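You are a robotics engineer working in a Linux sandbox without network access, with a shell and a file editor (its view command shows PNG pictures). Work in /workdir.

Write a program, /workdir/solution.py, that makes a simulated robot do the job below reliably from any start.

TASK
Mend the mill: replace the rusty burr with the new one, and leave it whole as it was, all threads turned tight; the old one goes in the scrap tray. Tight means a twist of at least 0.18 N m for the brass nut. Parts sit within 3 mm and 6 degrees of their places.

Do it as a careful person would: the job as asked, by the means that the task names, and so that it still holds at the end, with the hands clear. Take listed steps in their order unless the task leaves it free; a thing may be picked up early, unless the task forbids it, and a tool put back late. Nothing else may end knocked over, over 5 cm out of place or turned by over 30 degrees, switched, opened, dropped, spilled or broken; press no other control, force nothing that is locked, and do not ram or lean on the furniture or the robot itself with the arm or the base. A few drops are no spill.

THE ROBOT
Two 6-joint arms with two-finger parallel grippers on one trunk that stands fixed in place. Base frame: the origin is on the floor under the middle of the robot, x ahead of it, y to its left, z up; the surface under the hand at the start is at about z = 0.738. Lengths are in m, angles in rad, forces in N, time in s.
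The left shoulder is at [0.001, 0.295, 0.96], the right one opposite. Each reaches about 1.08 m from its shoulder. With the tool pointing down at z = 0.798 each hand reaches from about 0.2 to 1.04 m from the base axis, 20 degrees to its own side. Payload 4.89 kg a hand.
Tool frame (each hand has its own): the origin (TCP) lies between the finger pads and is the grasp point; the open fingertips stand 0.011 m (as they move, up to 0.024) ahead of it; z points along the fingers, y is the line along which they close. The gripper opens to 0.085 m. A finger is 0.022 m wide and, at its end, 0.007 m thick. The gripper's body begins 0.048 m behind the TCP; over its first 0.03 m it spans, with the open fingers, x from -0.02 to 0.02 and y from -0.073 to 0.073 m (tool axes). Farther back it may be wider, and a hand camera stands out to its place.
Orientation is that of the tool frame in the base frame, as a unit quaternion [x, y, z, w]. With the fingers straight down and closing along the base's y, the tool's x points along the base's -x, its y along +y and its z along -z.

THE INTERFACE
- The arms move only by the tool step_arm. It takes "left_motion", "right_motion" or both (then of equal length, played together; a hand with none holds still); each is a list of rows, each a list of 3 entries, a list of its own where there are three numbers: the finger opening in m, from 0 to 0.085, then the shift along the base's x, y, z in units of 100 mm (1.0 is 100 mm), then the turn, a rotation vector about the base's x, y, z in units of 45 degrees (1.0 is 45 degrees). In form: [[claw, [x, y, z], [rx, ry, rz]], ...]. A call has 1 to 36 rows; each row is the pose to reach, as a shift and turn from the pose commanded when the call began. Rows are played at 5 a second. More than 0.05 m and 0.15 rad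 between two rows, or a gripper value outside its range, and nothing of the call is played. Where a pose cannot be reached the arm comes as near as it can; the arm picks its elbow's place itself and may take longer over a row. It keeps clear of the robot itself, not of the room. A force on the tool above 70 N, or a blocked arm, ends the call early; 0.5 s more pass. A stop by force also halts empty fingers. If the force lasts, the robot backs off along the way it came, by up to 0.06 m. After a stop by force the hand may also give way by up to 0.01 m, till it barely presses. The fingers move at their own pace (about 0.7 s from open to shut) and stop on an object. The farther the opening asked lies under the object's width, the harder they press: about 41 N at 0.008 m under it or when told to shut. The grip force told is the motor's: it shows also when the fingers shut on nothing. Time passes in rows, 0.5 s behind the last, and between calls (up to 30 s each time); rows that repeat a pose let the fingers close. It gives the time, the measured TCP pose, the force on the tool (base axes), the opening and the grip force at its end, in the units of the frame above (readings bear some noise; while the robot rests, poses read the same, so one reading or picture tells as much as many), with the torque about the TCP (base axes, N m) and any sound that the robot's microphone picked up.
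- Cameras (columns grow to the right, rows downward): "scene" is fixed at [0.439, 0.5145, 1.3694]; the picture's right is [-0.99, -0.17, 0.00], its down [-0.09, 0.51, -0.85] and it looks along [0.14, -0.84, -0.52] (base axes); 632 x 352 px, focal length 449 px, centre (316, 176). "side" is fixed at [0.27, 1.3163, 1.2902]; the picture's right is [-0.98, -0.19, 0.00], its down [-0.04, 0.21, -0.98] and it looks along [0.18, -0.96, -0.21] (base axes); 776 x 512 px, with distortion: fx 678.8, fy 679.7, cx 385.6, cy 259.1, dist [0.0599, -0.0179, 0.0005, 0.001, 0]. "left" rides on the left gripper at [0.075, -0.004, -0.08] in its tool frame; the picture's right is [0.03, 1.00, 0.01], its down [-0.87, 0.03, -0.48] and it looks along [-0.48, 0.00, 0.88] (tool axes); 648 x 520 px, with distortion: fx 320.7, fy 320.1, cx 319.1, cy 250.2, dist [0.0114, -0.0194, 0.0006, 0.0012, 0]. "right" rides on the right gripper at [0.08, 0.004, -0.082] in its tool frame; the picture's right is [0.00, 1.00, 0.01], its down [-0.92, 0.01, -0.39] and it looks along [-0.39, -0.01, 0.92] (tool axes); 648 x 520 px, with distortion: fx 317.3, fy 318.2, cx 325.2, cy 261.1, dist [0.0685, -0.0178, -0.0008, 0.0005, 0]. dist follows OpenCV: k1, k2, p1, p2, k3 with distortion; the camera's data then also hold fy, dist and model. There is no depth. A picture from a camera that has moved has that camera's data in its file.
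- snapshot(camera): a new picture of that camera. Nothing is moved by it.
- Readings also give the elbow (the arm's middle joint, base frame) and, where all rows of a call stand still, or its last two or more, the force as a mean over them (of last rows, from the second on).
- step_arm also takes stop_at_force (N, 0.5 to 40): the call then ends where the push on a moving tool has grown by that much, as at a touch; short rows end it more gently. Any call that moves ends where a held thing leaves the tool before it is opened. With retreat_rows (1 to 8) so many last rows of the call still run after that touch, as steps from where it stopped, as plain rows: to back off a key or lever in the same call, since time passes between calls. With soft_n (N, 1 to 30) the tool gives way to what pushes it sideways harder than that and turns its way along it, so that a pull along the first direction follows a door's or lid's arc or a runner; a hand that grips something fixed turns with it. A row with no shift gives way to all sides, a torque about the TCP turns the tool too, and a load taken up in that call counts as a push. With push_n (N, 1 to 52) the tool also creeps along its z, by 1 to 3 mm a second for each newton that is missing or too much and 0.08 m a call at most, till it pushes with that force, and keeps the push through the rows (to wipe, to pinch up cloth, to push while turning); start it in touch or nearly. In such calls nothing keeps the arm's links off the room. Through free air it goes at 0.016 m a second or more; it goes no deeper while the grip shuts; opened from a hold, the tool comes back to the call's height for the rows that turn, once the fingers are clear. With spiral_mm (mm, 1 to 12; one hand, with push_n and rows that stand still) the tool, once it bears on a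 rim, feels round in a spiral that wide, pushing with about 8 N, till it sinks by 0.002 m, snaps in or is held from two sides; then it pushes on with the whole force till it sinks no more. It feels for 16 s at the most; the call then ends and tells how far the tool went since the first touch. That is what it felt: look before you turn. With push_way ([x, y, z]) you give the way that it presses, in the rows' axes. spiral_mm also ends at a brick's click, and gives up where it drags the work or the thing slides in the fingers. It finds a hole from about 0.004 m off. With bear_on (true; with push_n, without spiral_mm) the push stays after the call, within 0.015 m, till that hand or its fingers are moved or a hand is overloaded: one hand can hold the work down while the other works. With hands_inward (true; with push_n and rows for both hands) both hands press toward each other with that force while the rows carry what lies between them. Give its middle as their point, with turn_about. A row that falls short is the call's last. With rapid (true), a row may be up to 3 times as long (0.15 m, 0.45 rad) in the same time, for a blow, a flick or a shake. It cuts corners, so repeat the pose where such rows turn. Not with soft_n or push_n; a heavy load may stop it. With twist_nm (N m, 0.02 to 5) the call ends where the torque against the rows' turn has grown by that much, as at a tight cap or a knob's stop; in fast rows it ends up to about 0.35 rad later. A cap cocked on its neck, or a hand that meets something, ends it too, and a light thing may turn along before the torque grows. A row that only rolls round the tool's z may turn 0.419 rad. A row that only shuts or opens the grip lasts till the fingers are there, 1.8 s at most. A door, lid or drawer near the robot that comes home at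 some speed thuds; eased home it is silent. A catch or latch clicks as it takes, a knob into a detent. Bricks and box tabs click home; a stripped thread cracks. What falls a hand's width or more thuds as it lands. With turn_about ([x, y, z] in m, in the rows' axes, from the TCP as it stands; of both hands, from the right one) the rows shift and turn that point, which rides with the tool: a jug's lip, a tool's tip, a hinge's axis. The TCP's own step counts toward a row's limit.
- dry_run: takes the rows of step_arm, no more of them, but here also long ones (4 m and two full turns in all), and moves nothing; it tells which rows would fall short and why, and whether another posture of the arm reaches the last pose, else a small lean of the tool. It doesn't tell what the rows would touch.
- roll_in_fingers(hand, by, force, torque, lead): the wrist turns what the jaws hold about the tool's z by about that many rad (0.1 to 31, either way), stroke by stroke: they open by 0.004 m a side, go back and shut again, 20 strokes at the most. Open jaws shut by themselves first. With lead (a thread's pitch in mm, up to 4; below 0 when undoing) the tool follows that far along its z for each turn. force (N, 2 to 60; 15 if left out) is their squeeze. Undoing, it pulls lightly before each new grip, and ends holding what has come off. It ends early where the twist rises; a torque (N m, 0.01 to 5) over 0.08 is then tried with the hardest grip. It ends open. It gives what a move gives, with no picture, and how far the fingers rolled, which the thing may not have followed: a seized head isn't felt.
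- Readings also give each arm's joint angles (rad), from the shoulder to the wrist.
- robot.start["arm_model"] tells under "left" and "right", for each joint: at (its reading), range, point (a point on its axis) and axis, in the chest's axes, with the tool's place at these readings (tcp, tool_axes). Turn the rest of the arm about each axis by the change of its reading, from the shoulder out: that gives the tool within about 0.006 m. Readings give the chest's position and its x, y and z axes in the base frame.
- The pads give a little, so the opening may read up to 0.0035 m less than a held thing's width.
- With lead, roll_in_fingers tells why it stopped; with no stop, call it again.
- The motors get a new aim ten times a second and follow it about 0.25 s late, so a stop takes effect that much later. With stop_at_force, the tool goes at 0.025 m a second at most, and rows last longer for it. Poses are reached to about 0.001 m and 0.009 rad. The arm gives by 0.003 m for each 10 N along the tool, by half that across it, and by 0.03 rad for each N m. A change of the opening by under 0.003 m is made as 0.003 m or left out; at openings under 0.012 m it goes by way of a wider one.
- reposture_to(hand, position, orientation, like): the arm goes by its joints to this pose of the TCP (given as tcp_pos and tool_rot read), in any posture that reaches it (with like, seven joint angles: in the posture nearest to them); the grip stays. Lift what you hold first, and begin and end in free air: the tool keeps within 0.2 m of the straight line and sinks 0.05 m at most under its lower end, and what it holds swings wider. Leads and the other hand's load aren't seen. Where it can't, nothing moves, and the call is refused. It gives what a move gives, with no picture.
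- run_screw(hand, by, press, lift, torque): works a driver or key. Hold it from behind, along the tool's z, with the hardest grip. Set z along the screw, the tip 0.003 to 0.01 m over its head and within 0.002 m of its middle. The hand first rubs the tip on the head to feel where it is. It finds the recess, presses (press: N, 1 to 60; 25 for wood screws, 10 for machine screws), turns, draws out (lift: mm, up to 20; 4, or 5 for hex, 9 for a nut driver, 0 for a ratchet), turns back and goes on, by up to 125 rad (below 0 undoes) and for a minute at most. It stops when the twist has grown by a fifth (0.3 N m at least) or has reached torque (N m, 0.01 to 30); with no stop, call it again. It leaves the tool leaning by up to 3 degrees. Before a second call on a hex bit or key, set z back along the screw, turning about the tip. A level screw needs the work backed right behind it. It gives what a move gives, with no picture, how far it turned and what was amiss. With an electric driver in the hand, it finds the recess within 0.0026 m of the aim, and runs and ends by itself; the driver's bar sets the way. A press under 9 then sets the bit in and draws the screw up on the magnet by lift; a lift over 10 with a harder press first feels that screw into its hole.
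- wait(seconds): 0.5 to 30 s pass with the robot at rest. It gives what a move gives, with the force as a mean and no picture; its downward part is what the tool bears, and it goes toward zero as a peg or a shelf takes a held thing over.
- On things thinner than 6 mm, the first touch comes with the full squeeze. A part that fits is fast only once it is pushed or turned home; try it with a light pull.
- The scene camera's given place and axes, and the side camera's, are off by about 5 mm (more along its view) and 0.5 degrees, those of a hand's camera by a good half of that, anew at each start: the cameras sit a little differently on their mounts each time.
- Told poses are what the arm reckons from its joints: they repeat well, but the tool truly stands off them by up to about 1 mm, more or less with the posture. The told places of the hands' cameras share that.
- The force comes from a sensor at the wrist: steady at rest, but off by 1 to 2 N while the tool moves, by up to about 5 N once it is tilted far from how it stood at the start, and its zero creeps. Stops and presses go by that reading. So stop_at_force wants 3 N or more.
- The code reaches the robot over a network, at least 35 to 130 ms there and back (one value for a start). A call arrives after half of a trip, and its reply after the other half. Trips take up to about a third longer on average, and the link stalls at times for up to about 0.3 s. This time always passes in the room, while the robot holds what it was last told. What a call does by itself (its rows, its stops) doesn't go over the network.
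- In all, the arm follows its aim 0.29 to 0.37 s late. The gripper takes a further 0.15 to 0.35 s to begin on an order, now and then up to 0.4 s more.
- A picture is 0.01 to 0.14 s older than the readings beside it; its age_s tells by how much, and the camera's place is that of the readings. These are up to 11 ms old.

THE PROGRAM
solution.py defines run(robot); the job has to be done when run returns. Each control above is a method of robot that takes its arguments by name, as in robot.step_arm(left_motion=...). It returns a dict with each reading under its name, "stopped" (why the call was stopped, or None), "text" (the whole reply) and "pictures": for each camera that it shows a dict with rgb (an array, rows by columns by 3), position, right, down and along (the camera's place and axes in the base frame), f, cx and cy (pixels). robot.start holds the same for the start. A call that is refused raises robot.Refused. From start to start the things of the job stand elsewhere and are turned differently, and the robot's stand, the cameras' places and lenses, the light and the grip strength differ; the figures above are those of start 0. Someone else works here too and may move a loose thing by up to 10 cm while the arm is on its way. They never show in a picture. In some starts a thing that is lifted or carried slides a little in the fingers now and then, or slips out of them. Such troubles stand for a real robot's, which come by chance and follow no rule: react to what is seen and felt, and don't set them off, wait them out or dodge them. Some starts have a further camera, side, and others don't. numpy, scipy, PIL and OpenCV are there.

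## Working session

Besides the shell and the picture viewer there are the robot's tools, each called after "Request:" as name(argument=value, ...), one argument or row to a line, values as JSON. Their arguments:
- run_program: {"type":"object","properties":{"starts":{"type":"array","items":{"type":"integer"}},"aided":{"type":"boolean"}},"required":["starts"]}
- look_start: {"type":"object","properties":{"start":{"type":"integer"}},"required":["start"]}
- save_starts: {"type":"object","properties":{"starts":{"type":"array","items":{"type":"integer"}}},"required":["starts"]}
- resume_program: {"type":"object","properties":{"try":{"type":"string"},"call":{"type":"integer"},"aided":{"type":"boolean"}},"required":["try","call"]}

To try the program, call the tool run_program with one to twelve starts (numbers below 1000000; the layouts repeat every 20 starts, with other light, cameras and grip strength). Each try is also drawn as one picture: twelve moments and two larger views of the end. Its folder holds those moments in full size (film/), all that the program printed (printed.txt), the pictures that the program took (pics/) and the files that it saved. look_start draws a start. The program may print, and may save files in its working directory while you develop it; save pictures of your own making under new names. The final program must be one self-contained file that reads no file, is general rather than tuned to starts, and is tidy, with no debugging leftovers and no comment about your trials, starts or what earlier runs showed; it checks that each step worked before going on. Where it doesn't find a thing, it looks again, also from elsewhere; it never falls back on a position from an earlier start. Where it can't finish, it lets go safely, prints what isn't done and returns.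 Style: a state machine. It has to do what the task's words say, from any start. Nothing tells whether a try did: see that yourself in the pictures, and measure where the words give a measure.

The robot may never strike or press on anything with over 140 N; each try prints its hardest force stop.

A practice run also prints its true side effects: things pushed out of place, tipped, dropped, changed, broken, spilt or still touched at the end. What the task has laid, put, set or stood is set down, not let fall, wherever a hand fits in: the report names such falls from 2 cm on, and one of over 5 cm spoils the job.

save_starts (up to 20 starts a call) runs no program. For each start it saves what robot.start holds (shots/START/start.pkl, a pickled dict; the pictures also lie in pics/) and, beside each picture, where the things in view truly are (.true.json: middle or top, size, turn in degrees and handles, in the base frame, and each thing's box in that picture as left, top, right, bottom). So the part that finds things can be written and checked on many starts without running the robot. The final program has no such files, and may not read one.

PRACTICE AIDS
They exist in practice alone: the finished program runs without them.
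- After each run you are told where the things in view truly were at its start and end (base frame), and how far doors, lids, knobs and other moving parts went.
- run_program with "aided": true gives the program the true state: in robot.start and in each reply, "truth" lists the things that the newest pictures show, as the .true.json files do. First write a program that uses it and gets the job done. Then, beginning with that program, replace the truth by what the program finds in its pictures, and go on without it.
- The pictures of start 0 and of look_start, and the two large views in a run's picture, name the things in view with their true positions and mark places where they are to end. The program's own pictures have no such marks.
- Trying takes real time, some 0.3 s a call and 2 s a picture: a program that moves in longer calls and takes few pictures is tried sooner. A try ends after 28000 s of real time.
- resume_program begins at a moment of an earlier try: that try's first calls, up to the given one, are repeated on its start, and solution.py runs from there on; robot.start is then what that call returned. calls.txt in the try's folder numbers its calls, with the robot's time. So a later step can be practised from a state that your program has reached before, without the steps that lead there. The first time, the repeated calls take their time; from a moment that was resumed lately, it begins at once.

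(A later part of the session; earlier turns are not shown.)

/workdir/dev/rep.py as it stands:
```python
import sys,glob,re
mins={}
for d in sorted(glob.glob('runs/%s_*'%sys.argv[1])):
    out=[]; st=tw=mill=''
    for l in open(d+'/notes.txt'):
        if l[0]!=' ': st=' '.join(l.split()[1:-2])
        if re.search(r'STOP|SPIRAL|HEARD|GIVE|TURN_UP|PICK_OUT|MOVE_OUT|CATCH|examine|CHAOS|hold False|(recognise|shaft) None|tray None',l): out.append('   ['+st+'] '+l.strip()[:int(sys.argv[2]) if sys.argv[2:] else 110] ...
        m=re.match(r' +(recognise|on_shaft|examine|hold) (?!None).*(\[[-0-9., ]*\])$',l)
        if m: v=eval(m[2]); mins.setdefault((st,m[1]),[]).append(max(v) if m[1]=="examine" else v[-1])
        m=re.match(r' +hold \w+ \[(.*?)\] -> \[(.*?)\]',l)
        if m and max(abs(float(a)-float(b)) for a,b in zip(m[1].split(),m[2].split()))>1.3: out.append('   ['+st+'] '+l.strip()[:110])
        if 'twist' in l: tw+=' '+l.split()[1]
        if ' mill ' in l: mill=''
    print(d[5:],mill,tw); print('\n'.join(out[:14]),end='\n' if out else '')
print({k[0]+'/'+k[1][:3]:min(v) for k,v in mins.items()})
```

Request:
run_program(
  starts=[176,177,178,179,180,181,182,183,184,185,186,187],
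)

```text
start 176: the program ran to its end; ended at 661 s after 324 calls; force stops 0; side effects: none; picture: runs/047_start176/film.png
truly, at the start (base frame, m): new burr middle [0.501, -0.05, 0.76], turned 7.0 degrees; hopper middle [0.569, -0.207, 0.848], turned -103.0 degrees; iron crank middle [0.559, -0.248, 0.898], turned -103.0 degrees; brass nut middle [0.569, -0.207, 0.902], turned -103.0 degrees; rusty burr middle [0.569, -0.207, 0.833], turned -103.0 degrees; scrap tray top [0.532, -0.507, 0.747], turned -100.0 degrees; scrap tray middle [0.532, -0.507, 0.758], turned -100.0 degrees
truly, at the end (base frame, m): new burr middle [0.569, -0.207, 0.833], turned 17.0 degrees; hopper middle [0.569, -0.206, 0.848], turned -103.0 degrees; iron crank middle [0.559, -0.247, 0.898], turned -104.0 degrees; brass nut middle [0.569, -0.207, 0.902], turned 157.0 degrees; rusty burr middle [0.535, -0.508, 0.765], turned -132.0 degrees; scrap tray top [0.533, -0.507, 0.747], turned -100.0 degrees; scrap tray middle [0.533, -0.507, 0.758], turned -100.0 degrees
The mill is mended and the rusty burr is in the scrap tray.

start 177: the program ran to its end; ended at 786 s after 361 calls; force stops 0; side effects: none; picture: runs/047_start177/film.png
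truly, at the start (base frame, m): new burr middle [0.577, 0.004, 0.748], turned -136.0 degrees; hopper middle [0.546, -0.114, 0.839], turned -101.0 degrees; iron crank middle [0.538, -0.157, 0.892], turned -101.0 degrees; brass nut middle [0.546, -0.114, 0.895], turned -101.0 degrees; rusty burr middle [0.546, -0.114, 0.824], turned -101.0 degrees; scrap tray top [0.562, -0.403, 0.734], turned -121.0 degrees; scrap tray middle [0.562, -0.403, 0.744], turned -121.0 degrees; leaflet middle [0.768, -0.06, 0.873], turned -111.0 degrees; coffee bean bag middle [0.838, -0.707, 0.833], turned -152.0 degrees
truly, at the end (base frame, m): new burr middle [0.547, -0.114, 0.824], turned -161.0 degrees; hopper middle [0.547, -0.114, 0.839], turned -102.0 degrees; iron crank middle [0.538, -0.157, 0.892], turned -102.0 degrees; brass nut middle [0.546, -0.114, 0.895], turned 13.0 degrees; rusty burr middle [0.565, -0.403, 0.752], turned -133.0 degrees; scrap tray top [0.562, -0.403, 0.734], turned -121.0 degrees; scrap tray middle [0.562, -0.403, 0.744], turned -121.0 degrees
fit, crank: it slipped out of the fingers
The mill is mended and the rusty burr is in the scrap tray.

start 178: the program ran to its end; ended at 784 s after 364 calls; force stops 0; side effects: none; picture: runs/047_start178/film.png
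truly, at the start (base frame, m): new burr middle [0.626, 0.077, 0.752], turned -96.0 degrees; hopper middle [0.532, -0.09, 0.84], turned -89.0 degrees; iron crank middle [0.533, -0.133, 0.889], turned -89.0 degrees; brass nut middle [0.532, -0.09, 0.895], turned -22.0 degrees; rusty burr middle [0.532, -0.09, 0.825], turned -89.0 degrees; scrap tray top [0.576, -0.364, 0.738], turned -108.0 degrees; scrap tray middle [0.576, -0.364, 0.748], turned -108.0 degrees
truly, at the end (base frame, m): new burr middle [0.532, -0.09, 0.825], turned -90.0 degrees; hopper middle [0.532, -0.09, 0.84], turned -89.0 degrees; iron crank middle [0.532, -0.132, 0.891], turned -90.0 degrees; brass nut middle [0.532, -0.09, 0.894], turned -85.0 degrees; rusty burr middle [0.578, -0.367, 0.756], turned -114.0 degrees; scrap tray top [0.576, -0.364, 0.738], turned -108.0 degrees; scrap tray middle [0.576, -0.364, 0.748], turned -108.0 degrees
pick, rusty burr: it sticks on the shaft
pick, crank: it is no longer where it was
move_out, crank: it slipped out of the fingers
The mill is mended and the rusty burr is in the scrap tray.

start 179: the program ran to its end; ended at 690 s after 312 calls; force stops 0; side effects: none; picture: runs/047_start179/film.png
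truly, at the start (base frame, m): new burr middle [0.605, 0.199, 0.762], turned -152.0 degrees; hopper middle [0.657, 0.052, 0.851], turned -79.0 degrees; iron crank middle [0.665, 0.009, 0.903], turned -79.0 degrees; brass nut middle [0.657, 0.052, 0.907], turned -79.0 degrees; rusty burr middle [0.657, 0.052, 0.836], turned -79.0 degrees; scrap tray top [0.747, -0.233, 0.747], turned -87.0 degrees
truly, at the end (base frame, m): new burr middle [0.657, 0.052, 0.836], turned 162.0 degrees; hopper middle [0.657, 0.052, 0.851], turned -79.0 degrees; iron crank middle [0.665, 0.009, 0.903], turned -79.0 degrees; brass nut middle [0.657, 0.052, 0.907], turned 17.0 degrees; rusty burr middle [0.749, -0.234, 0.766], turned -101.0 degrees; scrap tray top [0.747, -0.233, 0.747], turned -87.0 degrees
pick, hopper: it is no longer where it was
The mill is mended and the rusty burr is in the scrap tray.

start 180: the program ran to its end; ended at 627 s after 305 calls; force stops 0; side effects: none; picture: runs/047_start180/film.png
truly, at the start (base frame, m): new burr middle [0.679, -0.006, 0.756], turned 97.0 degrees; hopper middle [0.587, -0.115, 0.845], turned -105.0 degrees; iron crank middle [0.577, -0.157, 0.896], turned -105.0 degrees; brass nut middle [0.587, -0.115, 0.9], turned -105.0 degrees; rusty burr middle [0.587, -0.115, 0.83], turned -105.0 degrees; scrap tray top [0.544, -0.423, 0.742], turned -89.0 degrees; scrap tray middle [0.544, -0.423, 0.752], turned -89.0 degrees
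truly, at the end (base frame, m): new burr middle [0.587, -0.116, 0.83], turned 75.0 degrees; hopper middle [0.587, -0.115, 0.845], turned -105.0 degrees; iron crank middle [0.577, -0.157, 0.896], turned -105.0 degrees; brass nut middle [0.587, -0.115, 0.9], turned 146.0 degrees; rusty burr middle [0.547, -0.424, 0.76], turned -137.0 degrees; scrap tray top [0.544, -0.423, 0.742], turned -89.0 degrees; scrap tray middle [0.544, -0.423, 0.752], turned -89.0 degrees
The mill is mended and the rusty burr is in the scrap tray.

start 181: the program ran to its end; ended at 727 s after 340 calls; force stops 0; side effects: none; picture: runs/047_start181/film.png
truly, at the start (base frame, m): new burr middle [0.702, 0.249, 0.765], turned -160.0 degrees; hopper middle [0.645, 0.004, 0.858], turned -88.0 degrees; iron crank middle [0.647, -0.04, 0.911], turned -88.0 degrees; brass nut middle [0.645, 0.004, 0.915], turned -88.0 degrees; rusty burr middle [0.645, 0.004, 0.842], turned -88.0 degrees; scrap tray top [0.698, -0.274, 0.751], turned -103.0 degrees; scrap tray middle [0.698, -0.274, 0.761], turned -103.0 degrees
truly, at the end (base frame, m): new burr middle [0.645, 0.005, 0.842], turned 152.0 degrees; hopper middle [0.645, 0.005, 0.858], turned -88.0 degrees; iron crank middle [0.647, -0.04, 0.911], turned -88.0 degrees; brass nut middle [0.645, 0.004, 0.915], turned -62.0 degrees; rusty burr middle [0.7, -0.274, 0.769], turned -118.0 degrees; scrap tray top [0.698, -0.274, 0.751], turned -103.0 degrees
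The mill is mended and the rusty burr is in the scrap tray.

start 182: the program ran to its end; ended at 607 s after 297 calls; force stops 0; side effects: none; picture: runs/047_start182/film.png
truly, at the start (base frame, m): new burr middle [0.523, 0.098, 0.759], turned 69.0 degrees; hopper middle [0.516, -0.125, 0.85], turned -96.0 degrees; iron crank middle [0.511, -0.169, 0.902], turned -96.0 degrees; brass nut middle [0.516, -0.125, 0.91], turned -28.0 degrees; rusty burr middle [0.516, -0.125, 0.835], turned -96.0 degrees; scrap tray top [0.524, -0.439, 0.744], turned -76.0 degrees; scrap tray middle [0.524, -0.439, 0.753], turned -76.0 degrees
truly, at the end (base frame, m): new burr middle [0.516, -0.124, 0.835], turned 25.0 degrees; hopper middle [0.516, -0.124, 0.85], turned -96.0 degrees; iron crank middle [0.511, -0.168, 0.904], turned -96.0 degrees; brass nut middle [0.516, -0.125, 0.907], turned 22.0 degrees; rusty burr middle [0.526, -0.44, 0.762], turned -139.0 degrees; scrap tray top [0.524, -0.439, 0.744], turned -76.0 degrees; scrap tray middle [0.524, -0.439, 0.753], turned -76.0 degrees
The mill is mended and the rusty burr is in the scrap tray.

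start 183: the program ran to its end; ended at 806 s after 397 calls; force stops 0; side effects: none; picture: runs/047_start183/film.png
truly, at the start (base frame, m): new burr middle [0.473, 0.137, 0.763], turned 53.0 degrees; hopper middle [0.542, -0.047, 0.852], turned -91.0 degrees; iron crank middle [0.542, -0.09, 0.903], turned -91.0 degrees; brass nut middle [0.542, -0.047, 0.907], turned -91.0 degrees; rusty burr middle [0.542, -0.047, 0.837], turned -91.0 degrees; scrap tray top [0.596, -0.335, 0.75], turned -108.0 degrees
truly, at the end (base frame, m): new burr middle [0.543, -0.047, 0.837], turned 29.0 degrees; hopper middle [0.543, -0.047, 0.852], turned -91.0 degrees; iron crank middle [0.542, -0.09, 0.903], turned -91.0 degrees; brass nut middle [0.542, -0.047, 0.907], turned -102.0 degrees; rusty burr middle [0.598, -0.336, 0.768], turned -125.0 degrees; scrap tray top [0.596, -0.336, 0.75], turned -108.0 degrees; scrap tray middle [0.596, -0.336, 0.761], turned -108.0 degrees
park, brass nut: it slipped out of the fingers
pick_out, brass nut: it is no longer where it was
move_out, brass nut: the arm fell short
The mill is mended and the rusty burr is in the scrap tray.

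start 184: the program ran to its end; ended at 588 s after 287 calls; force stops 0; side effects: none; picture: runs/047_start184/film.png
truly, at the start (base frame, m): new burr middle [0.405, 0.17, 0.767], turned -87.0 degrees; hopper middle [0.562, 0.143, 0.859], turned -76.0 degrees; iron crank middle [0.573, 0.099, 0.913], turned -76.0 degrees; brass nut middle [0.562, 0.143, 0.917], turned -76.0 degrees; rusty burr middle [0.562, 0.143, 0.844], turned -76.0 degrees; scrap tray top [0.692, -0.113, 0.752], turned -59.0 degrees
truly, at the end (base frame, m): new burr middle [0.562, 0.143, 0.844], turned -76.0 degrees; hopper middle [0.562, 0.143, 0.859], turned -76.0 degrees; iron crank middle [0.573, 0.1, 0.913], turned -76.0 degrees; brass nut middle [0.562, 0.143, 0.917], turned 54.0 degrees; rusty burr middle [0.694, -0.113, 0.77], turned -105.0 degrees; scrap tray top [0.692, -0.113, 0.752], turned -59.0 degrees
The mill is mended and the rusty burr is in the scrap tray.

start 185: the program ran to its end; ended at 603 s after 289 calls; force stops 0; side effects: none; picture: runs/047_start185/film.png
truly, at the start (base frame, m): new burr middle [0.447, 0.151, 0.753], turned 135.0 degrees; hopper middle [0.657, 0.136, 0.842], turned -79.0 degrees; iron crank middle [0.665, 0.094, 0.894], turned -79.0 degrees; brass nut middle [0.657, 0.136, 0.897], turned -79.0 degrees; rusty burr middle [0.657, 0.136, 0.827], turned -79.0 degrees; scrap tray top [0.737, -0.15, 0.739], turned -95.0 degrees; scrap tray middle [0.737, -0.15, 0.749], turned -95.0 degrees
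truly, at the end (base frame, m): new burr middle [0.657, 0.136, 0.827], turned 101.0 degrees; hopper middle [0.658, 0.136, 0.842], turned -79.0 degrees; iron crank middle [0.665, 0.094, 0.894], turned -79.0 degrees; brass nut middle [0.657, 0.136, 0.897], turned 16.0 degrees; rusty burr middle [0.74, -0.15, 0.757], turned -109.0 degrees; scrap tray top [0.737, -0.15, 0.739], turned -95.0 degrees
The mill is mended and the rusty burr is in the scrap tray.

start 186: the program ran to its end; ended at 725 s after 337 calls; force stops 0; side effects: none; picture: runs/047_start186/film.png
truly, at the start (base frame, m): new burr middle [0.573, 0.068, 0.759], turned 95.0 degrees; hopper middle [0.63, -0.228, 0.851], turned -102.0 degrees; iron crank middle [0.621, -0.271, 0.905], turned -102.0 degrees; brass nut middle [0.63, -0.228, 0.908], turned -102.0 degrees; rusty burr middle [0.63, -0.228, 0.836], turned -102.0 degrees; scrap tray top [0.606, -0.544, 0.745], turned -98.0 degrees; scrap tray middle [0.606, -0.544, 0.755], turned -98.0 degrees
truly, at the end (base frame, m): new burr middle [0.63, -0.228, 0.836], turned 78.0 degrees; hopper middle [0.63, -0.228, 0.851], turned -102.0 degrees; iron crank middle [0.621, -0.271, 0.905], turned -102.0 degrees; brass nut middle [0.63, -0.228, 0.908], turned -45.0 degrees; rusty burr middle [0.607, -0.546, 0.763], turned -132.0 degrees; scrap tray top [0.606, -0.544, 0.745], turned -98.0 degrees; scrap tray middle [0.606, -0.544, 0.755], turned -98.0 degrees
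fit, new burr: it slipped out of the fingers
The mill is mended and the rusty burr is in the scrap tray.

start 187: the program ran to its end; ended at 648 s after 309 calls; force stops 0; side effects: none; picture: runs/047_start187/film.png
truly, at the start (base frame, m): new burr middle [0.759, -0.007, 0.752], turned -82.0 degrees; hopper middle [0.653, -0.017, 0.842], turned -97.0 degrees; iron crank middle [0.648, -0.06, 0.894], turned -97.0 degrees; brass nut middle [0.653, -0.017, 0.897], turned -97.0 degrees; rusty burr middle [0.653, -0.017, 0.827], turned -97.0 degrees; scrap tray top [0.599, -0.17, 0.739], turned 85.0 degrees
truly, at the end (base frame, m): new burr middle [0.653, -0.017, 0.827], turned 145.0 degrees; hopper middle [0.654, -0.016, 0.842], turned -97.0 degrees; iron crank middle [0.648, -0.06, 0.894], turned -97.0 degrees; brass nut middle [0.653, -0.017, 0.897], turned -73.0 degrees; rusty burr middle [0.604, -0.166, 0.757], turned -108.0 degrees; scrap tray top [0.599, -0.17, 0.739], turned 85.0 degrees
pick, brass nut: it is no longer where it was
The mill is mended and the rusty burr is in the scrap tray.
```

```bash
cd /workdir && python3 dev/rep.py 047 | grep ^047 | cut -c1-260; cat dev/mk.sh; wc -l src/*
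```

```text
047_start176   0.44
047_start177   0.40
047_start178   0.39
047_start179   0.39
047_start180   0.44
047_start181   0.42
047_start182   0.39
047_start183   0.42
047_start184   0.39
047_start185   0.41
047_start186   0.38
047_start187   0.41
cd /workdir; cat src/*.py "$@" > solution.py; python3 -c "import runpy; runpy.run_path('solution.py')"; wc -l solution.py
  179 src/a_geometry.py
   37 src/b_models.py
  185 src/c_view.py
  119 src/d_find.py
   43 src/e_parts.py
  177 src/f_hand.py
  819 src/g_job.py
 1559 total
```

```bash
cd /workdir && cat src/a_geometry.py src/b_models.py src/c_view.py
```

```text
"""Replace the rusty burr of a hand coffee mill.

A state machine (Job) unscrews the nut, parks nut, crank and hopper on the table, sets the rusty burr down
in the scrap tray, fits the new one and builds the mill up again. Things are found by fitting models of their
edges to the hand cameras' pictures. Each step is checked by sight or by touch; a part that has slipped or
been moved is looked for, stood up if need be, and taken again.
"""

import itertools
from collections import Counter, namedtuple
from dataclasses import dataclass, replace
from functools import cached_property

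import cv2
import numpy as np
from scipy import ndimage
from scipy.optimize import least_squares
from scipy.spatial.transform import Rotation as Rot

MM = 0.001
UP = np.array([0.0, 0.0, 1.0])


def wrap(angle, period=2 * np.pi):
    return (angle + period / 2) % period - period / 2


def at(point, z):
    return np.array([point[0], point[1], z], float)


def heading(angle):
    return np.stack([np.cos(angle), np.sin(angle), np.zeros_like(angle)], -1)


def bearing(vector):
    return np.arctan2(vector[..., 1], vector[..., 0])


def apart(a, b):
    """Distance as seen from above."""
    return np.linalg.norm((np.asarray(a) - b)[..., :2], axis=-1)


def spin(angle):
    return Rot.from_rotvec(angle * UP)


# ---------------------------------------------------------------- shapes


class Shape:
    """A solid, in mm, of turned profiles (x of the axis, [(r, z), ...]) and boxes (low, high).

    Hexagons (corner radius, z) are the mouths of bores.
    """

    SPACING = 1.5

    def __init__(self, turned=(), boxes=(), hexagons=()):
        self.turned = [(np.array([x, 0.0, 0.0]), np.array(profile, float)) for x, profile in turned]
        self.boxes = np.array(boxes, float)
        self.sections = [self.section(profile) for _, profile in self.turned]
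        self.creases = [self.circle(centre + z * UP, r) for centre, profile in self.turned for r, z in profile if r]
        for box in self.boxes:
            corners = np.array(list(itertools.product(*box.T)))
            self.creases += [self.line(a, b) for a, b in itertools.combinations(corners, 2) if (a != b).sum() == 1]
        for r, z in hexagons:
            corners = r * heading(np.arange(7) * np.pi / 3) + z * UP
            self.creases += [self.line(0.85 * a + 0.15 * b, 0.15 * a + 0.85 * b, 8) for a, b in zip(corners, corners[1:])]

    @staticmethod
    def section(profile):
        """The inside of a profile as a table of quarter millimetres."""
        table = np.zeros((400, 400), np.uint8)
        cv2.fillPoly(table, [np.round(profile * 4 + (0, 4)).astype(np.int32)], 1)
        return cv2.erode(table, np.ones((3, 3), np.uint8)) > 0

    def circle(self, centre, r):
        angles = np.linspace(0, 2 * np.pi, int(np.clip(2 * np.pi * r / self.SPACING, 32, 120)), endpoint=False)
        return centre + r * heading(angles), heading(angles + np.pi / 2)

    def line(self, a, b, count=None):
        length = np.linalg.norm(b - a)
        count = count or min(int(length / self.SPACING), 40)
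        share = (np.arange(count)[:, None] + 0.5) / max(count, 1)
        return a + share * (b - a), np.tile((b - a) / length, (count, 1))

    def edges(self, eye):
        """Points and tangents of the creases, and of the turned faces' limbs as seen from the eye."""
        curves = list(self.creases)
        for centre, profile in self.turned:
            for (r0, z0), (r1, z1) in zip(profile, profile[1:]):
                if z1 > z0:
                    graze = (r0 + (r1 - r0) * (eye[2] - z0) / (z1 - z0)) / (apart(eye, centre) + 1e-6)
                    for side in (-1, 1) if abs(graze) < 1 else ():
                        out = heading(bearing(eye - centre) + side * np.arccos(graze))
                        curves.append(self.line(centre + r0 * out + z0 * UP, centre + r1 * out + z1 * UP))
        return [np.concatenate(column) for column in zip(*curves)]

    def contains(self, points):
        inside = np.zeros(points.shape[:-1], bool)
        near = ((points > self.bounds[0]) & (points < self.bounds[1])).all(-1)
        points, hit = points[near], inside[near]
        for (centre, _), table in zip(self.turned, self.sections):
            cell = np.clip(np.round([points[:, 2] * 4 + 4, apart(points, centre) * 4]), 0, 399).astype(int)
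            hit |= table[cell[0], cell[1]]
        for low, high in self.boxes:
            hit |= ((points > low + 0.2) & (points < high - 0.2)).all(-1)
        inside[near] = hit
        return inside

    @cached_property
    def hull(self):
        return np.concatenate([points for points, _ in self.creases])

    @cached_property
    def bounds(self):
        return np.array([self.hull.min(0), self.hull.max(0)])


@dataclass(frozen=True, eq=False)
class Body:
    """A shape at a pose; unit is the length in m of one of its millimetres."""

    shape: Shape
    pos: np.ndarray
    rot: Rot
    unit: float = MM

    def world(self, points):
        return self.pos + self.unit * np.asarray(points) @ self.rot.as_matrix().T

    def local(self, points):
        return (points - self.pos) @ self.rot.as_matrix() / self.unit

    def moved(self, shift=(0, 0, 0), turn=(0, 0, 0)):
        return replace(self, pos=self.pos + shift, rot=Rot.from_rotvec(turn) * self.rot)

    @property
    def yaw(self):
        return bearing(self.rot.apply([1, 0, 0]))

    @property
    def axis(self):
        return self.rot.apply(UP)

    @property
    def tilt(self):
        return np.arccos(np.clip(self.axis[2], -1, 1))

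    @property
    def on_side(self):
        return abs(self.axis[2]) < 0.8

    @cached_property
    def middle(self):
        return self.world(self.shape.bounds.mean(0))

    @cached_property
    def hull(self):
        return self.world(self.shape.hull)

    @property
    def bottom(self):
        return self.hull[:, 2].min()

    @property
    def top(self):
        return self.hull[:, 2].max()

    def blocks(self, origins, directions, distances):
        """Which rays run through the body at one of the distances."""
        radius = np.linalg.norm(np.ptp(self.shape.bounds, axis=0)) * self.unit / 2
        hit = np.linalg.norm(np.cross(self.middle - origins, directions), axis=-1) < radius
        if hit.any():
            way = origins[hit, None] + directions[hit, None] * distances[:, None]
            hit[hit] = self.shape.contains(self.local(way)).any(1)
        return hit


# The mill's frame lies on its black plate, with z up the shaft and x along the crank.
# Its fittings are the shaft, the two pins, the drawer's knob, the case, the base and the brackets.
BOX = Shape(boxes=[((-44.9, -44.9, -4.3), (44.9, 44.9, 0)), ((-61.7, -61.7, -12.5), (61.7, 61.7, -4.3))])
FITTINGS = Shape(turned=[(0, [(0, 0), (5, 0), (5, 77), (3.7, 77), (3.7, 88), (0, 88)])],
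                 boxes=[((-2, -35, 0), (2, -31, 10)), ((-2, 31, 0), (2, 35, 10)), ((-6, -72, -50), (6, -55, -38)),
                        ((-55, -55, -66), (55, 55, -12.5)), ((-61.7, -61.7, -74), (61.7, 61.7, -66)),
                        ((-85, -39, -74), (85, -21, -71)), ((-85, 21, -74), (85, 39, -71))])
BURR = Shape(turned=[(0, [(0, 0), (18.7, 0), (18, 8), (9, 24.4), (9, 36), (0, 36)])], hexagons=[(5.5, 0), (5.5, 36)])
HOPPER = Shape(turned=[(0, [(20, 0), (25.3, 0), (25.3, 23), (45.7, 49.1), (42.9, 53), (20, 24.7)]),
                       (0, [(6.1, 46), (10.3, 46), (10.3, 66.4), (6.1, 66.4)])],
               boxes=[((10, -5.7, 51.4), (41.4, 5.7, 52.8)), ((-41.4, -5.7, 51.4), (-10, 5.7, 52.8)),
                      ((-7.1, 25, 0), (7.1, 40, 4.5)), ((-7.1, -40, 0), (7.1, -25, 4.5))])
CRANK = Shape(turned=[(0, [(0, 0), (10.1, 0), (10.1, 13.2), (0, 13.2)]),
                      (85.3, [(0, 4.1), (6.3, 4.1), (11.3, 31.5), (6.8, 37), (0, 37)])],
              boxes=[((8, -6.3, 0), (92, 6.3, 4.1))], hexagons=[(5.8, 13.2)])
NUT = Shape(turned=[(0, [(4.2, 0), (7.5, 0), (7.5, 3.7), (11.9, 4.6), (12, 17), (4.2, 17)])])


def tray_walls(length, width):
    x, y = length / MM / 2, width / MM / 2
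    return Shape(boxes=[((-x, -y, -4), (x, 4 - y, 26)), ((-x, y - 4, -4), (x, y, 26)),
                        ((-x, -y, -4), (4 - x, y, 26)), ((x - 4, -y, -4), (x, y, 26))])


def finger_boxes(opening):
    """The gripper's fingers and their links, in the tool frame."""
    gap = opening / MM / 2
    halves = [((-11, gap, -14), (11, gap + 8, 24)), ((-13, gap + 3, -45), (13, gap + 20, 14)),
              ((-19, 5, -70), (19, gap + 35, -22)), ((-8, 0, -90), (8, 61 + 0.29 * gap, -45))]
    return halves + [((x0, -y1, z0), (x1, -y0, z1)) for (x0, y0, z0), (x1, y1, z1) in halves]


# Behind the fingers: the gripper's body, the block on its back, the camera and the wrist.
HAND_BOXES = [((-39, -39, -180), (39, 39, -85)), ((-59, -19, -125), (-35, 19, -78)),
              ((35, -17, -120), (95, 17, -76)), ((-65, -65, -310), (65, 65, -180))]


# ---------------------------------------------------------------- pictures

Outline = namedtuple("Outline", "points pixels normals")
Match = namedtuple("Match", "view points pixels normals weights")


class View:
    """A picture with its camera. mount is the camera's correction (shift, turn) in its own axes."""

    def __init__(self, picture, mount=(0.0,) * 6, screens=(), time=0.0):
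        self.picture, self.mount, self.screens, self.time = picture, mount, list(screens), time
        self.axes = np.array([picture["right"], picture["down"], picture["along"]])
        rgb = np.asarray(picture["rgb"], np.float32)
        light = rgb.min(-1)
        low, high = np.percentile(light, [65, 92])
        self.colour = cv2.GaussianBlur(rgb / np.median(rgb[(light >= low) & (light <= high)], 0), (0, 0), 0.7)

    @property
    def eye(self):
        return self.picture["position"] + np.array(self.mount[:3]) @ self.axes

    def project(self, points):
        camera = self.picture
        seen = (points - self.eye) @ self.axes.T @ Rot.from_rotvec(self.mount[3:]).as_matrix()
        x, y = np.moveaxis(seen[..., :2] / np.maximum(seen[..., 2:], MM), -1, 0).clip(-2, 2)
        k1, k2, p1, p2, k3 = camera.get("dist", (0,) * 5)
        r = np.minimum(x * x + y * y, 2.5)
        radial = 1 + r * (k1 + r * (k2 + r * k3))
        u = x * radial + 2 * p1 * x * y + p2 * (r + 2 * x * x)
        v = y * radial + 2 * p2 * x * y + p1 * (r + 2 * y * y)
        return np.stack([u * camera["f"] + camera["cx"], v * camera.get("fy", camera["f"]) + camera["cy"]], -1)

    def framed(self, pixels):
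        return ((pixels > 3) & (pixels < np.array(self.colour.shape[1::-1]) - 4)).all(-1)

    def unscreened(self, points, bodies):
        """Which points have a free line of sight past the bodies and the fingers."""
        sight = self.eye - points
        sight /= np.linalg.norm(sight, axis=-1, keepdims=True)
        hits = [body.blocks(points, sight, np.r_[0.8:60:1.2, 60:260:4] * MM) for body in bodies]
        hits += [body.blocks(self.eye - 0.15 * sight, sight, np.arange(0, 0.1, 0.005)) for body in self.screens]
        return ~np.any(hits, 0)

    def shows(self, point, bodies):
        return self.framed(self.project(point)) and self.unscreened(point[None], bodies)[0]

    def outline(self, body, others=(), most=10000):
        """The edges of a body that this picture should show."""
        edges = body.shape.edges(body.local(self.eye))
        points, tangents = (column[::len(column) // most + 1] for column in edges)
        pixels = self.project(body.world(points))
        along = self.project(body.world(points + 0.1 * tangents)) - pixels
        normals = along[:, ::-1] * (1, -1) / (np.linalg.norm(along, axis=1, keepdims=True) + 1e-9)
        shown = self.framed(pixels) & self.unscreened(body.world(points), [body, *others])
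        return Outline(points[shown], pixels[shown], normals[shown])

    @cached_property
    def grain(self):
        """Edge directions as doubled angles, of length 1 at clear edges and 0 in plain areas."""
        du, dv = (cv2.Sobel(self.colour, -1, *order, scale=1 / 8) for order in ((1, 0), (0, 1)))
        directions, energy = doubled(np.stack([du, dv], -1)).mean(2), (du * du + dv * dv).mean(2)
        return directions / (0.6 * energy + 0.4 * cv2.dilate(energy, np.ones((5, 5))) + 0.015 ** 2)[..., None]

    def agreement(self, pixels, normals):
        """How well the picture's edges run as an outline's do, from -1 to 1, at each pixel of each row."""
        return (sample(self.grain, pixels) * doubled(normals)).sum(-1)

    def match(self, body, others=(), reach=2.0):
        """Pair each point of the outline with the picture's edge next to it."""
        points, pixels, normals = self.outline(body, others)
        offsets = np.arange(-2 * reach - 1, 2 * reach + 1.1, 0.25)
        profile = sample(self.colour, pixels[:, None] + offsets[:, None] * normals[:, None], cv2.INTER_CUBIC)
        slope = np.linalg.norm(profile[:, 4:] - profile[:, :-4], axis=-1)
        peaks = (slope[:, 1:-1] > slope[:, :-2]) & (slope[:, 1:-1] >= slope[:, 2:])
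        slope, offsets = slope[:, 1:-1] * peaks, offsets[3:-3]
        best = (slope * np.exp(-0.5 * (offsets / reach) ** 2)).argmax(1)
        strength = slope[np.arange(len(best)), best]
        return Match(self, points, pixels + offsets[best, None] * normals, normals, strength / np.hypot(strength, 0.12))


def doubled(vectors):
    """Vectors with their angles doubled, so that opposite ones are the same."""
    u, v = np.moveaxis(vectors, -1, 0)
    return np.stack([u * u - v * v, 2 * u * v], -1)


def sample(image, pixels, how=cv2.INTER_LINEAR):
    if not pixels.size:
        return np.zeros(pixels.shape[:-1] + image.shape[2:])
    return cv2.remap(image, pixels.astype(np.float32), None, how)


def misfit(match, body):
    """Weighted distances in pixels between a body's edges and the edges paired with them."""
    gaps = match.view.project(body.world(match.points)) - match.pixels
    return (gaps * match.normals).sum(1) * match.weights


def solve(residuals, start):
    return least_squares(residuals, start, loss="cauchy", f_scale=0.4, x_scale="jac", max_nfev=25).x


def score(views, body, others=(), wary=False):
    """The mean agreement of the pictures with a body. The edges of a toppled burr or nut are faint and count more.

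    A wary score is lower where the edges that agree all run one way, or much of the body is hidden.
    """
    total, count, one_way, one_way_count = 0, 0, 0, 0
    for view in views:
        _, pixels, normals = view.outline(body, others)
        agreement = view.agreement(pixels[None], normals)[0]
        total, count = total + agreement.sum(), count + len(pixels)
        one_way += np.linalg.norm(agreement @ doubled(normals))
        one_way_count += np.linalg.norm(doubled(normals).sum(0))
    mean = total / max(count, 40)
    if wary:
        shown = count / max(sum(len(view.outline(body).points) for view in views), 1)
        mean = min(mean, 1.2 * (total - one_way) / max(count - one_way_count, 40)) * min(1.3 * shown, 1)
    faint = (body.shape is BURR and body.on_side) or (body.shape is NUT and body.tilt > 1.2)
    return (1.4 if faint else 1) * mean


def sideways(radius, step=0.6 * MM):
    line = np.arange(-round(radius / step), round(radius / step) + 1) * step
    return np.array([(x, y, 0) for x in line for y in line])


def search(views, guesses, shifts, others=()):
    """Try each guess at each shift and return the body that agrees best with the pictures."""
    best, best_total = guesses[0], -1
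    for body in guesses:
        totals, count = np.zeros(len(shifts)), 0
        for view in views:
            points, _, normals = view.outline(body, others, 300)
            if len(points):
                totals += view.agreement(view.project(body.world(points) + shifts[:, None]), normals).sum(1)
                count += len(points)
        totals /= max(count, 40)
        if totals.max() > best_total:
            best, best_total = body.moved(shifts[totals.argmax()]), totals.max()
    return best


SLIDE, SLIDE_AND_SPIN, UPRIGHT, ANY_WAY = np.eye(6)[:2], np.eye(6)[[0, 1, 5]], np.eye(6)[[0, 1, 2, 5]], np.eye(6)


def refine(views, body, freedoms=SLIDE_AND_SPIN, others=(), reaches=(2.5, 1.5, 1.0)):
    """Fit a body to the pictures' edges. Each freedom is a row of (shift, turn) along which it may move."""
    for reach in reaches:
        matches = [view.match(body, others, reach) for view in views]

        def residuals(amounts):
            moved = body.moved(*np.split(amounts @ freedoms, 2))
            return np.concatenate([misfit(match, moved) for match in matches] + [amounts])

        body = body.moved(*np.split(solve(residuals, np.zeros(len(freedoms))) @ freedoms, 2))
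    return body


def adjust(views, build, guess, spread):
    """Fit the numbers from which build makes its bodies together with the mount that the views share."""
    mount, bodies = views[0].mount, build(guess)

    def matches(view, bodies, reach):
        return [(i, view.match(body, bodies[:i] + bodies[i + 1:], reach)) for i, body in enumerate(bodies)]

    def residuals(numbers):
        mount[:] = numbers[-6:]
        bodies = build(numbers[:-6])
        return np.concatenate([misfit(match, bodies[i]) for i, match in pairs] + [0.1 * (numbers - prior) / spreads] * 25)

    pairs = []
    for view in views:
        shift = search([view], bodies[:1], sideways(0.02, MM), bodies[1:]).pos - bodies[0].pos
        pairs += matches(view, [body.moved(shift) for body in bodies], 2.5)
    prior, spreads = np.r_[guess, np.zeros(6)], np.r_[spread, [3 * MM] * 3, [0.005] * 3]
    numbers = solve(residuals, np.r_[guess, mount])
    for reach in (2.0, 1.4, 1.0):
        mount[:] = numbers[-6:]
        pairs = [pair for view in views for pair in matches(view, build(numbers[:-6]), reach)]
        numbers = solve(residuals, numbers)
    mount[:] = numbers[-6:]
    return numbers[:-6]
```

```bash
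cd /workdir && cat src/d_find.py src/e_parts.py src/f_hand.py
```

```text
# ---------------------------------------------------------------- colours and maps


def ramp(value, low, high):
    return np.clip((value - low) / (high - low), 0, 1)


def brass(r, g, b):
    return ramp((g - b) / (r + 0.08), 0.15, 0.27) * (r > g)


def brown(r, g, b):
    return ramp((r - g) / (r + 0.08), 0.08, 0.2) * (1 - ramp((g - b) / (r + 0.08), 0.22, 0.34))


def blue(r, g, b):
    return ramp((b - r) / (b + 0.08), 0.12, 0.22) * (b > g)


def dark(r, g, b):
    return ramp(-np.log(np.maximum(r, b) + 0.05), -0.2, 1.3)


def steel(r, g, b):
    """Colourless and glittering."""
    light = (r + g + b) / 3
    colourless = ndimage.minimum_filter(np.ptp([r, g, b], axis=0) < 0.25 * light + 0.03, 3)
    return ramp(ndimage.grey_closing(light, 5) - ndimage.grey_opening(light, 5), 0.03, 0.12) * colourless


def bare(r, g, b):
    """The table top: light, colourless and smooth."""
    light = (r + g + b) / 3
    smooth = ndimage.gaussian_gradient_magnitude(light, 1.2) < 0.018
    return smooth & (light > 0.45) & (np.ptp([r, g, b], axis=0) < 0.2 * light)


class Grid:
    """Square cells over a patch of the table."""

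    def __init__(self, centre, half, cell):
        line = np.arange(-half, half, cell)
        self.cell = cell
        self.points = at(centre, 0) + np.stack(np.broadcast_arrays(line[:, None], line, 0), -1)

    def paint(self, view, tone, z):
        """A picture's tone laid out on the level plane at z, and the cells that the picture covers."""
        pixels = view.project(self.points + z * UP)
        return sample(tone(*cv2.split(view.colour)).astype(np.float32), pixels), view.framed(pixels)

    def room(self, free):
        """Each cell's distance from the nearest one that is not free."""
        return ndimage.distance_transform_edt(free) * self.cell

    def cells(self, points):
        return np.round((points - self.points[0, 0]) / self.cell).astype(np.int32).clip(0, len(self.points) - 1)

    def read(self, layer, points):
        cells = self.cells(points)
        return layer[cells[..., 0], cells[..., 1]]

    def under(self, points):
        """The cells under a cloud of points."""
        outline = cv2.convexHull(self.cells(points)[:, 1::-1].copy())
        return cv2.fillConvexPoly(np.zeros(self.points.shape[:2], np.uint8), outline, 1) > 0


class TableMap(Grid):
    """What the pictures have shown of the table so far."""

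    SLOPE, HEIGHT = 4, 0.28  # foreign things are taken to rise so steeply and so high

    def __init__(self, mill, z):
        super().__init__(mill.pos, 0.8, 4 * MM)
        self.z, self.front = z, 0.0
        self.across, self.depth, _ = np.moveaxis(mill.local(self.points) * mill.unit, -1, 0)
        self.seen = self.bare = self.taken = self.top = np.zeros(self.points.shape[:2], bool)
        self.to_edge = self.to_foreign = np.ones(self.top.shape)
        self.clutter = np.zeros((0, 3))

    def add(self, view):
        """Take in the wide stretches of bare table that a picture shows."""
        layer, covered = self.paint(view, bare, self.z)
        patches, _ = ndimage.label(self.room(self.room((layer > 0.99) & covered) < 0.02) < 0.02)
        self.seen = self.seen | (patches > 0) & (np.bincount(patches.ravel())[patches] * self.cell ** 2 > 0.04)
        patches, _ = ndimage.label(self.seen)
        self.bare = self.seen & (patches == np.bincount(patches[self.seen], minlength=1).argmax())
        self.front = self.depth[self.bare & (abs(self.across) < 0.1)].min(initial=0)
        self.bare &= self.depth > self.front - 0.01

    def outline(self, places):
        """The top is what is bare or under the job's things at these places; all else behind its front edge is foreign."""
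        self.taken = self.taken | np.any([apart(self.points, place) < 0.115 for place in places], 0)
        self.top = self.bare | self.taken
        self.top |= self.room(self.room(~self.top) < 0.05) > 0.05
        foreign = ~self.top & (self.depth > self.front + 0.05)
        self.to_edge, self.to_foreign = self.room(self.top | foreign), self.room(~foreign)
        heights = self.z + np.minimum(self.SLOPE * self.room(foreign), self.HEIGHT)
        near = foreign & (self.room(~self.top) < 0.25)
        self.clutter = (self.points + heights[..., None] * UP)[::4, ::4][near[::4, ::4]]


def spots(views, tone, z, radius, centre, half):
    """How clearly and where at height z the pictures show round patches of a tone, the clearest first."""
    grid = Grid(centre, half, max(radius / 5, 1.6 * MM))
    size = radius / grid.cell
    ring = np.round(1.6 * size * heading(np.arange(12) * np.pi / 6)[:, :2]).astype(int)
    total, covering = 0, 1
    for view in views:
        layer, covered = grid.paint(view, tone, z)
        layer = cv2.GaussianBlur(layer, (0, 0), 0.25 * size)
        around = np.sort([np.roll(layer, step, (0, 1)) for step in ring], 0)[-3]
        total += np.sqrt((cv2.GaussianBlur(layer, (0, 0), 0.35 * size) - around - 0.03).clip(0, 1)) * covered
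        covering += covered
    clear = cv2.GaussianBlur(total / covering, (0, 0), 0.3 * size)
    peaks = (clear == ndimage.maximum_filter(clear, int(3 * size))) & (clear > 0.02)
    return sorted(zip(clear[peaks], grid.points[peaks] + z * UP), key=lambda spot: -spot[0])


# ---------------------------------------------------------------- parts

# A way of lying: the turns to try for it, and the patch by which it is spotted (tone, place on the part, radius).
Lie = namedtuple("Lie", "rots tone mark radius")


def lie(patch, count, period=360, **tilt):
    """tilt gives the turns in degrees, about one axis after the other, that tip the part over."""
    tipped = Rot.from_euler("".join(tilt) or "z", [list(tilt.values()) or [0]], degrees=True)[0]
    return Lie([spin(turn) * tipped for turn in np.radians(wrap(np.arange(count) * period / count, period))], *patch)


@dataclass(frozen=True, eq=False)
class Part:
    """Lengths are in mm, and heights count from the part's foot."""

    name: str
    shape: Shape
    seat: float        # height of its foot over the mill's plate
    period: float      # it looks the same after a turn by this angle
    grip: float        # height of the fingertips when it is taken standing
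    neck: float        # its width there
    grip_turns: tuple  # yaws of the tool against the part
    waist: float       # height of the fingers' middle when it is taken lying
    girth: float       # its width there
    lies: list         # standing comes first


ANY_TURN = tuple(np.arange(24) * np.pi / 12)
BORE, GLITTER, RUST = (dark, (0, 0, 36), 5), (steel, (0, 0, 14), 17), (brown, (0, 0, 14), 18)
FUNNEL, KNOB, KNURL = (brass, (0, 0, 42), 45), (brown, (85.3, 0, 25), 12), (brass, (0, 0, 11), 13)
NEW = Part("new burr", BURR, 0, np.pi / 3, 25.5, 18.7, ANY_TURN, 9, 37,
           [lie(BORE, 4, 60), lie(GLITTER, 36, y=107.5), lie(GLITTER, 1, y=180)])
RUSTY = replace(NEW, name="rusty burr", lies=[Lie(rots, *RUST) for rots, *_ in NEW.lies])
BOWL = Part("hopper", HOPPER, 0, np.pi, 48, 20.7, (0, np.pi), 66.5, 20.7,
            [lie(FUNNEL, 36, 180), lie(FUNNEL, 72, y=67.5), lie(FUNNEL, 36, y=159), lie(FUNNEL, 36, 180, y=180)])
HANDLE = Part("crank", CRANK, 66.6, 2 * np.pi, 5.8, 20.7, (np.pi / 2, -np.pi / 2), 18.5, 20.7,
              [lie(KNOB, 120, x=x, y=y) for x, y in ((0, 0), (80, 2.3), (-80, 2.3), (150, -12), (-150, -12), (180, -15))])
CAP = Part("brass nut", NUT, 79.8, 0.01, 3.5, 24.6, ANY_TURN, 13, 24.6,
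           [lie(KNURL, 1), lie(KNURL, 24, y=90), lie(KNURL, 24, y=46), lie(KNURL, 1, y=180)])
WORN, MENDED = [RUSTY, BOWL, HANDLE, CAP], [NEW, BOWL, HANDLE, CAP]


# ---------------------------------------------------------------- hands


class Trouble(Exception):
    """A step did not go as it should."""


TIP = 0.024  # from the TCP to the ends of nearly shut fingers
DOWN = Rot.from_quat([0, 1, 0, 0])


def attitude(yaw, pitch=0.0):
    """At yaw 0 the camera is on the robot's side; pitch leans the wrist away from the camera."""
    return Rot.from_euler("ZY", [yaw, pitch]) * DOWN


def backed(tcp, yaw, pitch, z):
    """Where the hand gets to by backing away along its fingers up to the height z."""
    return at(tcp + (z - tcp[2]) * np.tan(pitch) * heading(yaw), z)


class Hand:
    """One arm, moved by poses in the base frame."""

    SPAN, SIDE_STEP, WRIST_STEP, TOOL_LENGTH = 0.805, 0.133, 0.1, 0.242
    SWING, RANGE = 2.6, 2.85  # how far the wrist is rolled to either side of its middle: as a rule, and at most

    def __init__(self, robot, side):
        self.robot, self.side = robot, side
        self.outward = 1 if side == "left" else -1
        self.base = np.add(robot.start["chest position"], robot.start["arm_model"][side]["point"][0])
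        self.home = self.base + (0.27, 0.1 * self.outward, 0.07)
        self.mount = np.zeros(6)
        self.yaw = self.pitch = 0.0
        self.holding = False
        self.read(robot.start)
        self.take_as_commanded(self.pos, self.rot)
        self.claw = min(self.width, 0.085)

    def read(self, reply):
        self.pos = np.array(reply[self.side + "_tcp_pos"])
        self.rot = Rot.from_quat(reply[self.side + "_tool_rot"])
        self.twist = reply[self.side + "_wrist_torque"][2]
        self.width = reply[self.side + "_gripper_width"]
        self.time = reply["time_s"]

    @property
    def empty(self):
        return self.width < self.claw + 2 * MM

    def take_as_commanded(self, pos, rot):
        self.aim, self.aim_rot = pos, rot
        self.yaw += wrap(bearing(rot.apply([0, 1, 0])) - np.pi / 2 - self.yaw)
        self.pitch = np.arcsin(rot.apply(-UP) @ heading(self.yaw))

    def look(self):
        picture = self.robot.snapshot(camera=self.side)["pictures"][self.side]
        return View(picture, self.mount, [Body(Shape(boxes=finger_boxes(self.width)), self.pos, self.rot)], self.time)

    def reaches(self, points):
        """Whether the hand gets to these points, pointing down and clear of the other arm at its home."""
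        distance = apart(points, self.base)
        out = np.sqrt(np.maximum(distance ** 2 - self.SIDE_STEP ** 2, 0)) - self.WRIST_STEP
        span = np.hypot(out, points[..., 2] + self.TOOL_LENGTH - self.base[2])
        mirrored = points * (1, -1, 1)
        return (distance > 0.27) & (span < self.SPAN) & (apart(mirrored, self.home) > 0.24) & (apart(mirrored, self.base) > 0.37)

    def within_reach(self, point):
        """The point, or the first one on the way from there to the hand's home that it can reach."""
        way = np.linspace(point, at(self.home, point[2]), 100)
        return way[self.reaches(way).argmax()]

    def middle_yaw(self, point):
        """The tool's yaw over a point with the wrist in the middle of its range."""
        return bearing(point - self.base) + self.outward * np.arcsin(self.SIDE_STEP / np.maximum(apart(point, self.base), 0.2))

    def forearm_end(self, wrist):
        yaw = self.middle_yaw(wrist)
        return wrist - self.WRIST_STEP * heading(yaw) + self.outward * self.SIDE_STEP * heading(yaw + np.pi / 2)

    def wound(self, yaw, point, period=2 * np.pi):
        middle = self.middle_yaw(point)
        return middle + wrap(yaw - middle, period)

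    def eased(self, yaw, point, limit=SWING):
        """The nearest yaw that keeps the wrist off its stops."""
        middle = self.middle_yaw(point)
        return np.clip(yaw, middle - limit, middle + limit)

    def play(self, poses, **options):
        """One call of rows; true if it was ended by the force or twist that the options name."""
        rows = [[self.claw, ((pos - self.aim) * 10).tolist(), ((rot * self.aim_rot.inv()).as_rotvec() * 4 / np.pi).tolist()]
                for pos, rot in poses]
        reply, first_pitch = self.robot.step_arm(**{self.side + "_motion": rows}, **options), self.pitch
        self.read(reply)
        self.take_as_commanded(*poses[-1])
        stop, pushing, last_pitch = reply["stopped"] or "", "push_n" in options, self.pitch
        astray = np.linalg.norm(self.pos - self.aim) > 0.01 or (self.rot * self.aim_rot.inv()).magnitude() > 0.08
        if stop or astray or pushing:
            self.take_as_commanded(self.pos, self.rot)
            self.pitch = np.median([first_pitch, self.pitch, last_pitch])
        if self.holding and ("left the tool" in stop or self.empty):
            self.holding = False
            raise Trouble("it slipped out of the fingers")
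        if (stop and not options) or (astray and not stop and not pushing):
            raise Trouble(stop or "the arm fell short")
        return bool(stop)

    def move(self, pos=None, yaw=None, pitch=None, claw=None, step=0.04, turn=0.13, hold=0, **options):
        """Go straight to a pose in rows of the given step and turn; true if stopped on the way."""
        self.claw = self.claw if claw is None else claw
        start = np.r_[self.aim, self.yaw, self.pitch]
        end = np.r_[self.aim if pos is None else pos, self.yaw if yaw is None else yaw, self.pitch if pitch is None else pitch]
        shift, swing = np.linalg.norm((end - start)[:3]), np.linalg.norm((end - start)[3:])
        count = int(np.ceil(max(shift / step, swing / turn, 1)))
        path = [*np.linspace(start, end, count + 1)[1:], *[end] * hold]
        per_call = int(min(36, 3 * count / (swing + 1e-6)))
        for first in range(0, len(path), per_call):
            if self.play([(pose[:3], attitude(*pose[3:])) for pose in path[first:first + per_call]], **options):
                return True
        return False

    def fly(self, *pose, **how):
        """Move through free air, where the reading at the end shows what the arm takes as commanded."""
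        self.move(*pose, hold=2, **how)
        self.aim = (self.aim + self.pos) / 2
        self.aim_rot = Rot.concatenate([self.aim_rot, self.rot]).mean()

    def rise(self, z):
        """Back away along the fingers, or straight up if they lean far over or point out of reach."""
        if self.aim[2] < z - 3 * MM:
            if self.pitch < 0.5 and self.reaches(at(backed(self.aim, self.yaw, self.pitch, z + self.TOOL_LENGTH), z)):
                self.move(backed(self.aim, self.yaw, self.pitch, z), step=0.025)
            else:
                self.move(at(self.aim, min(self.aim[2] + 0.08, z)), step=0.01)
                self.move(at(self.aim, z), pitch=self.pitch * self.holding)

    def feel(self, point, force=6, step=0.002):
        """Move gently toward a point until something bears twice at the same place; true if it does."""
        last = None
        while self.move(point, step=step, stop_at_force=force):
            if last is not None and np.linalg.norm(point - self.pos) > np.linalg.norm(point - last) - 0.7 * MM:
                return True
            last = self.pos
        return False

    def wait_until(self, time):
        while self.time < time - 0.5:
            self.read(self.robot.wait(seconds=min(time - self.time, 30)))

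    def spiral(self):
        self.play([(self.aim, self.aim_rot)] * 3, push_n=6, spiral_mm=2)

    def turn_tight(self, goal):
        """Turn on in small steps up to this twist; gives the twist reached. It is a mean of four readings, since they scatter."""
        twists, reached = [], 0
        while reached < goal and len(twists) < 20:
            self.move(yaw=self.yaw - 0.05)
            twists.append(self.twist)
            reached = max(reached, sum(twists[-4:]) / 4)
        return reached

    def pinch(self, width, slack):
        """Close the fingers; true if they hold something of about this width."""
        self.move(claw=max(width - slack - 9.5 * MM, 0), hold=3)
        self.holding = abs(self.width - width) < slack
        return self.holding

    def grip(self, width, slack=2.5 * MM):
        if not self.pinch(width, slack):
            raise Trouble("the fingers did not close on it")

    def release(self, by=16 * MM):
        self.holding = False
        self.move(claw=min(self.width + by, 0.085), hold=2)
```

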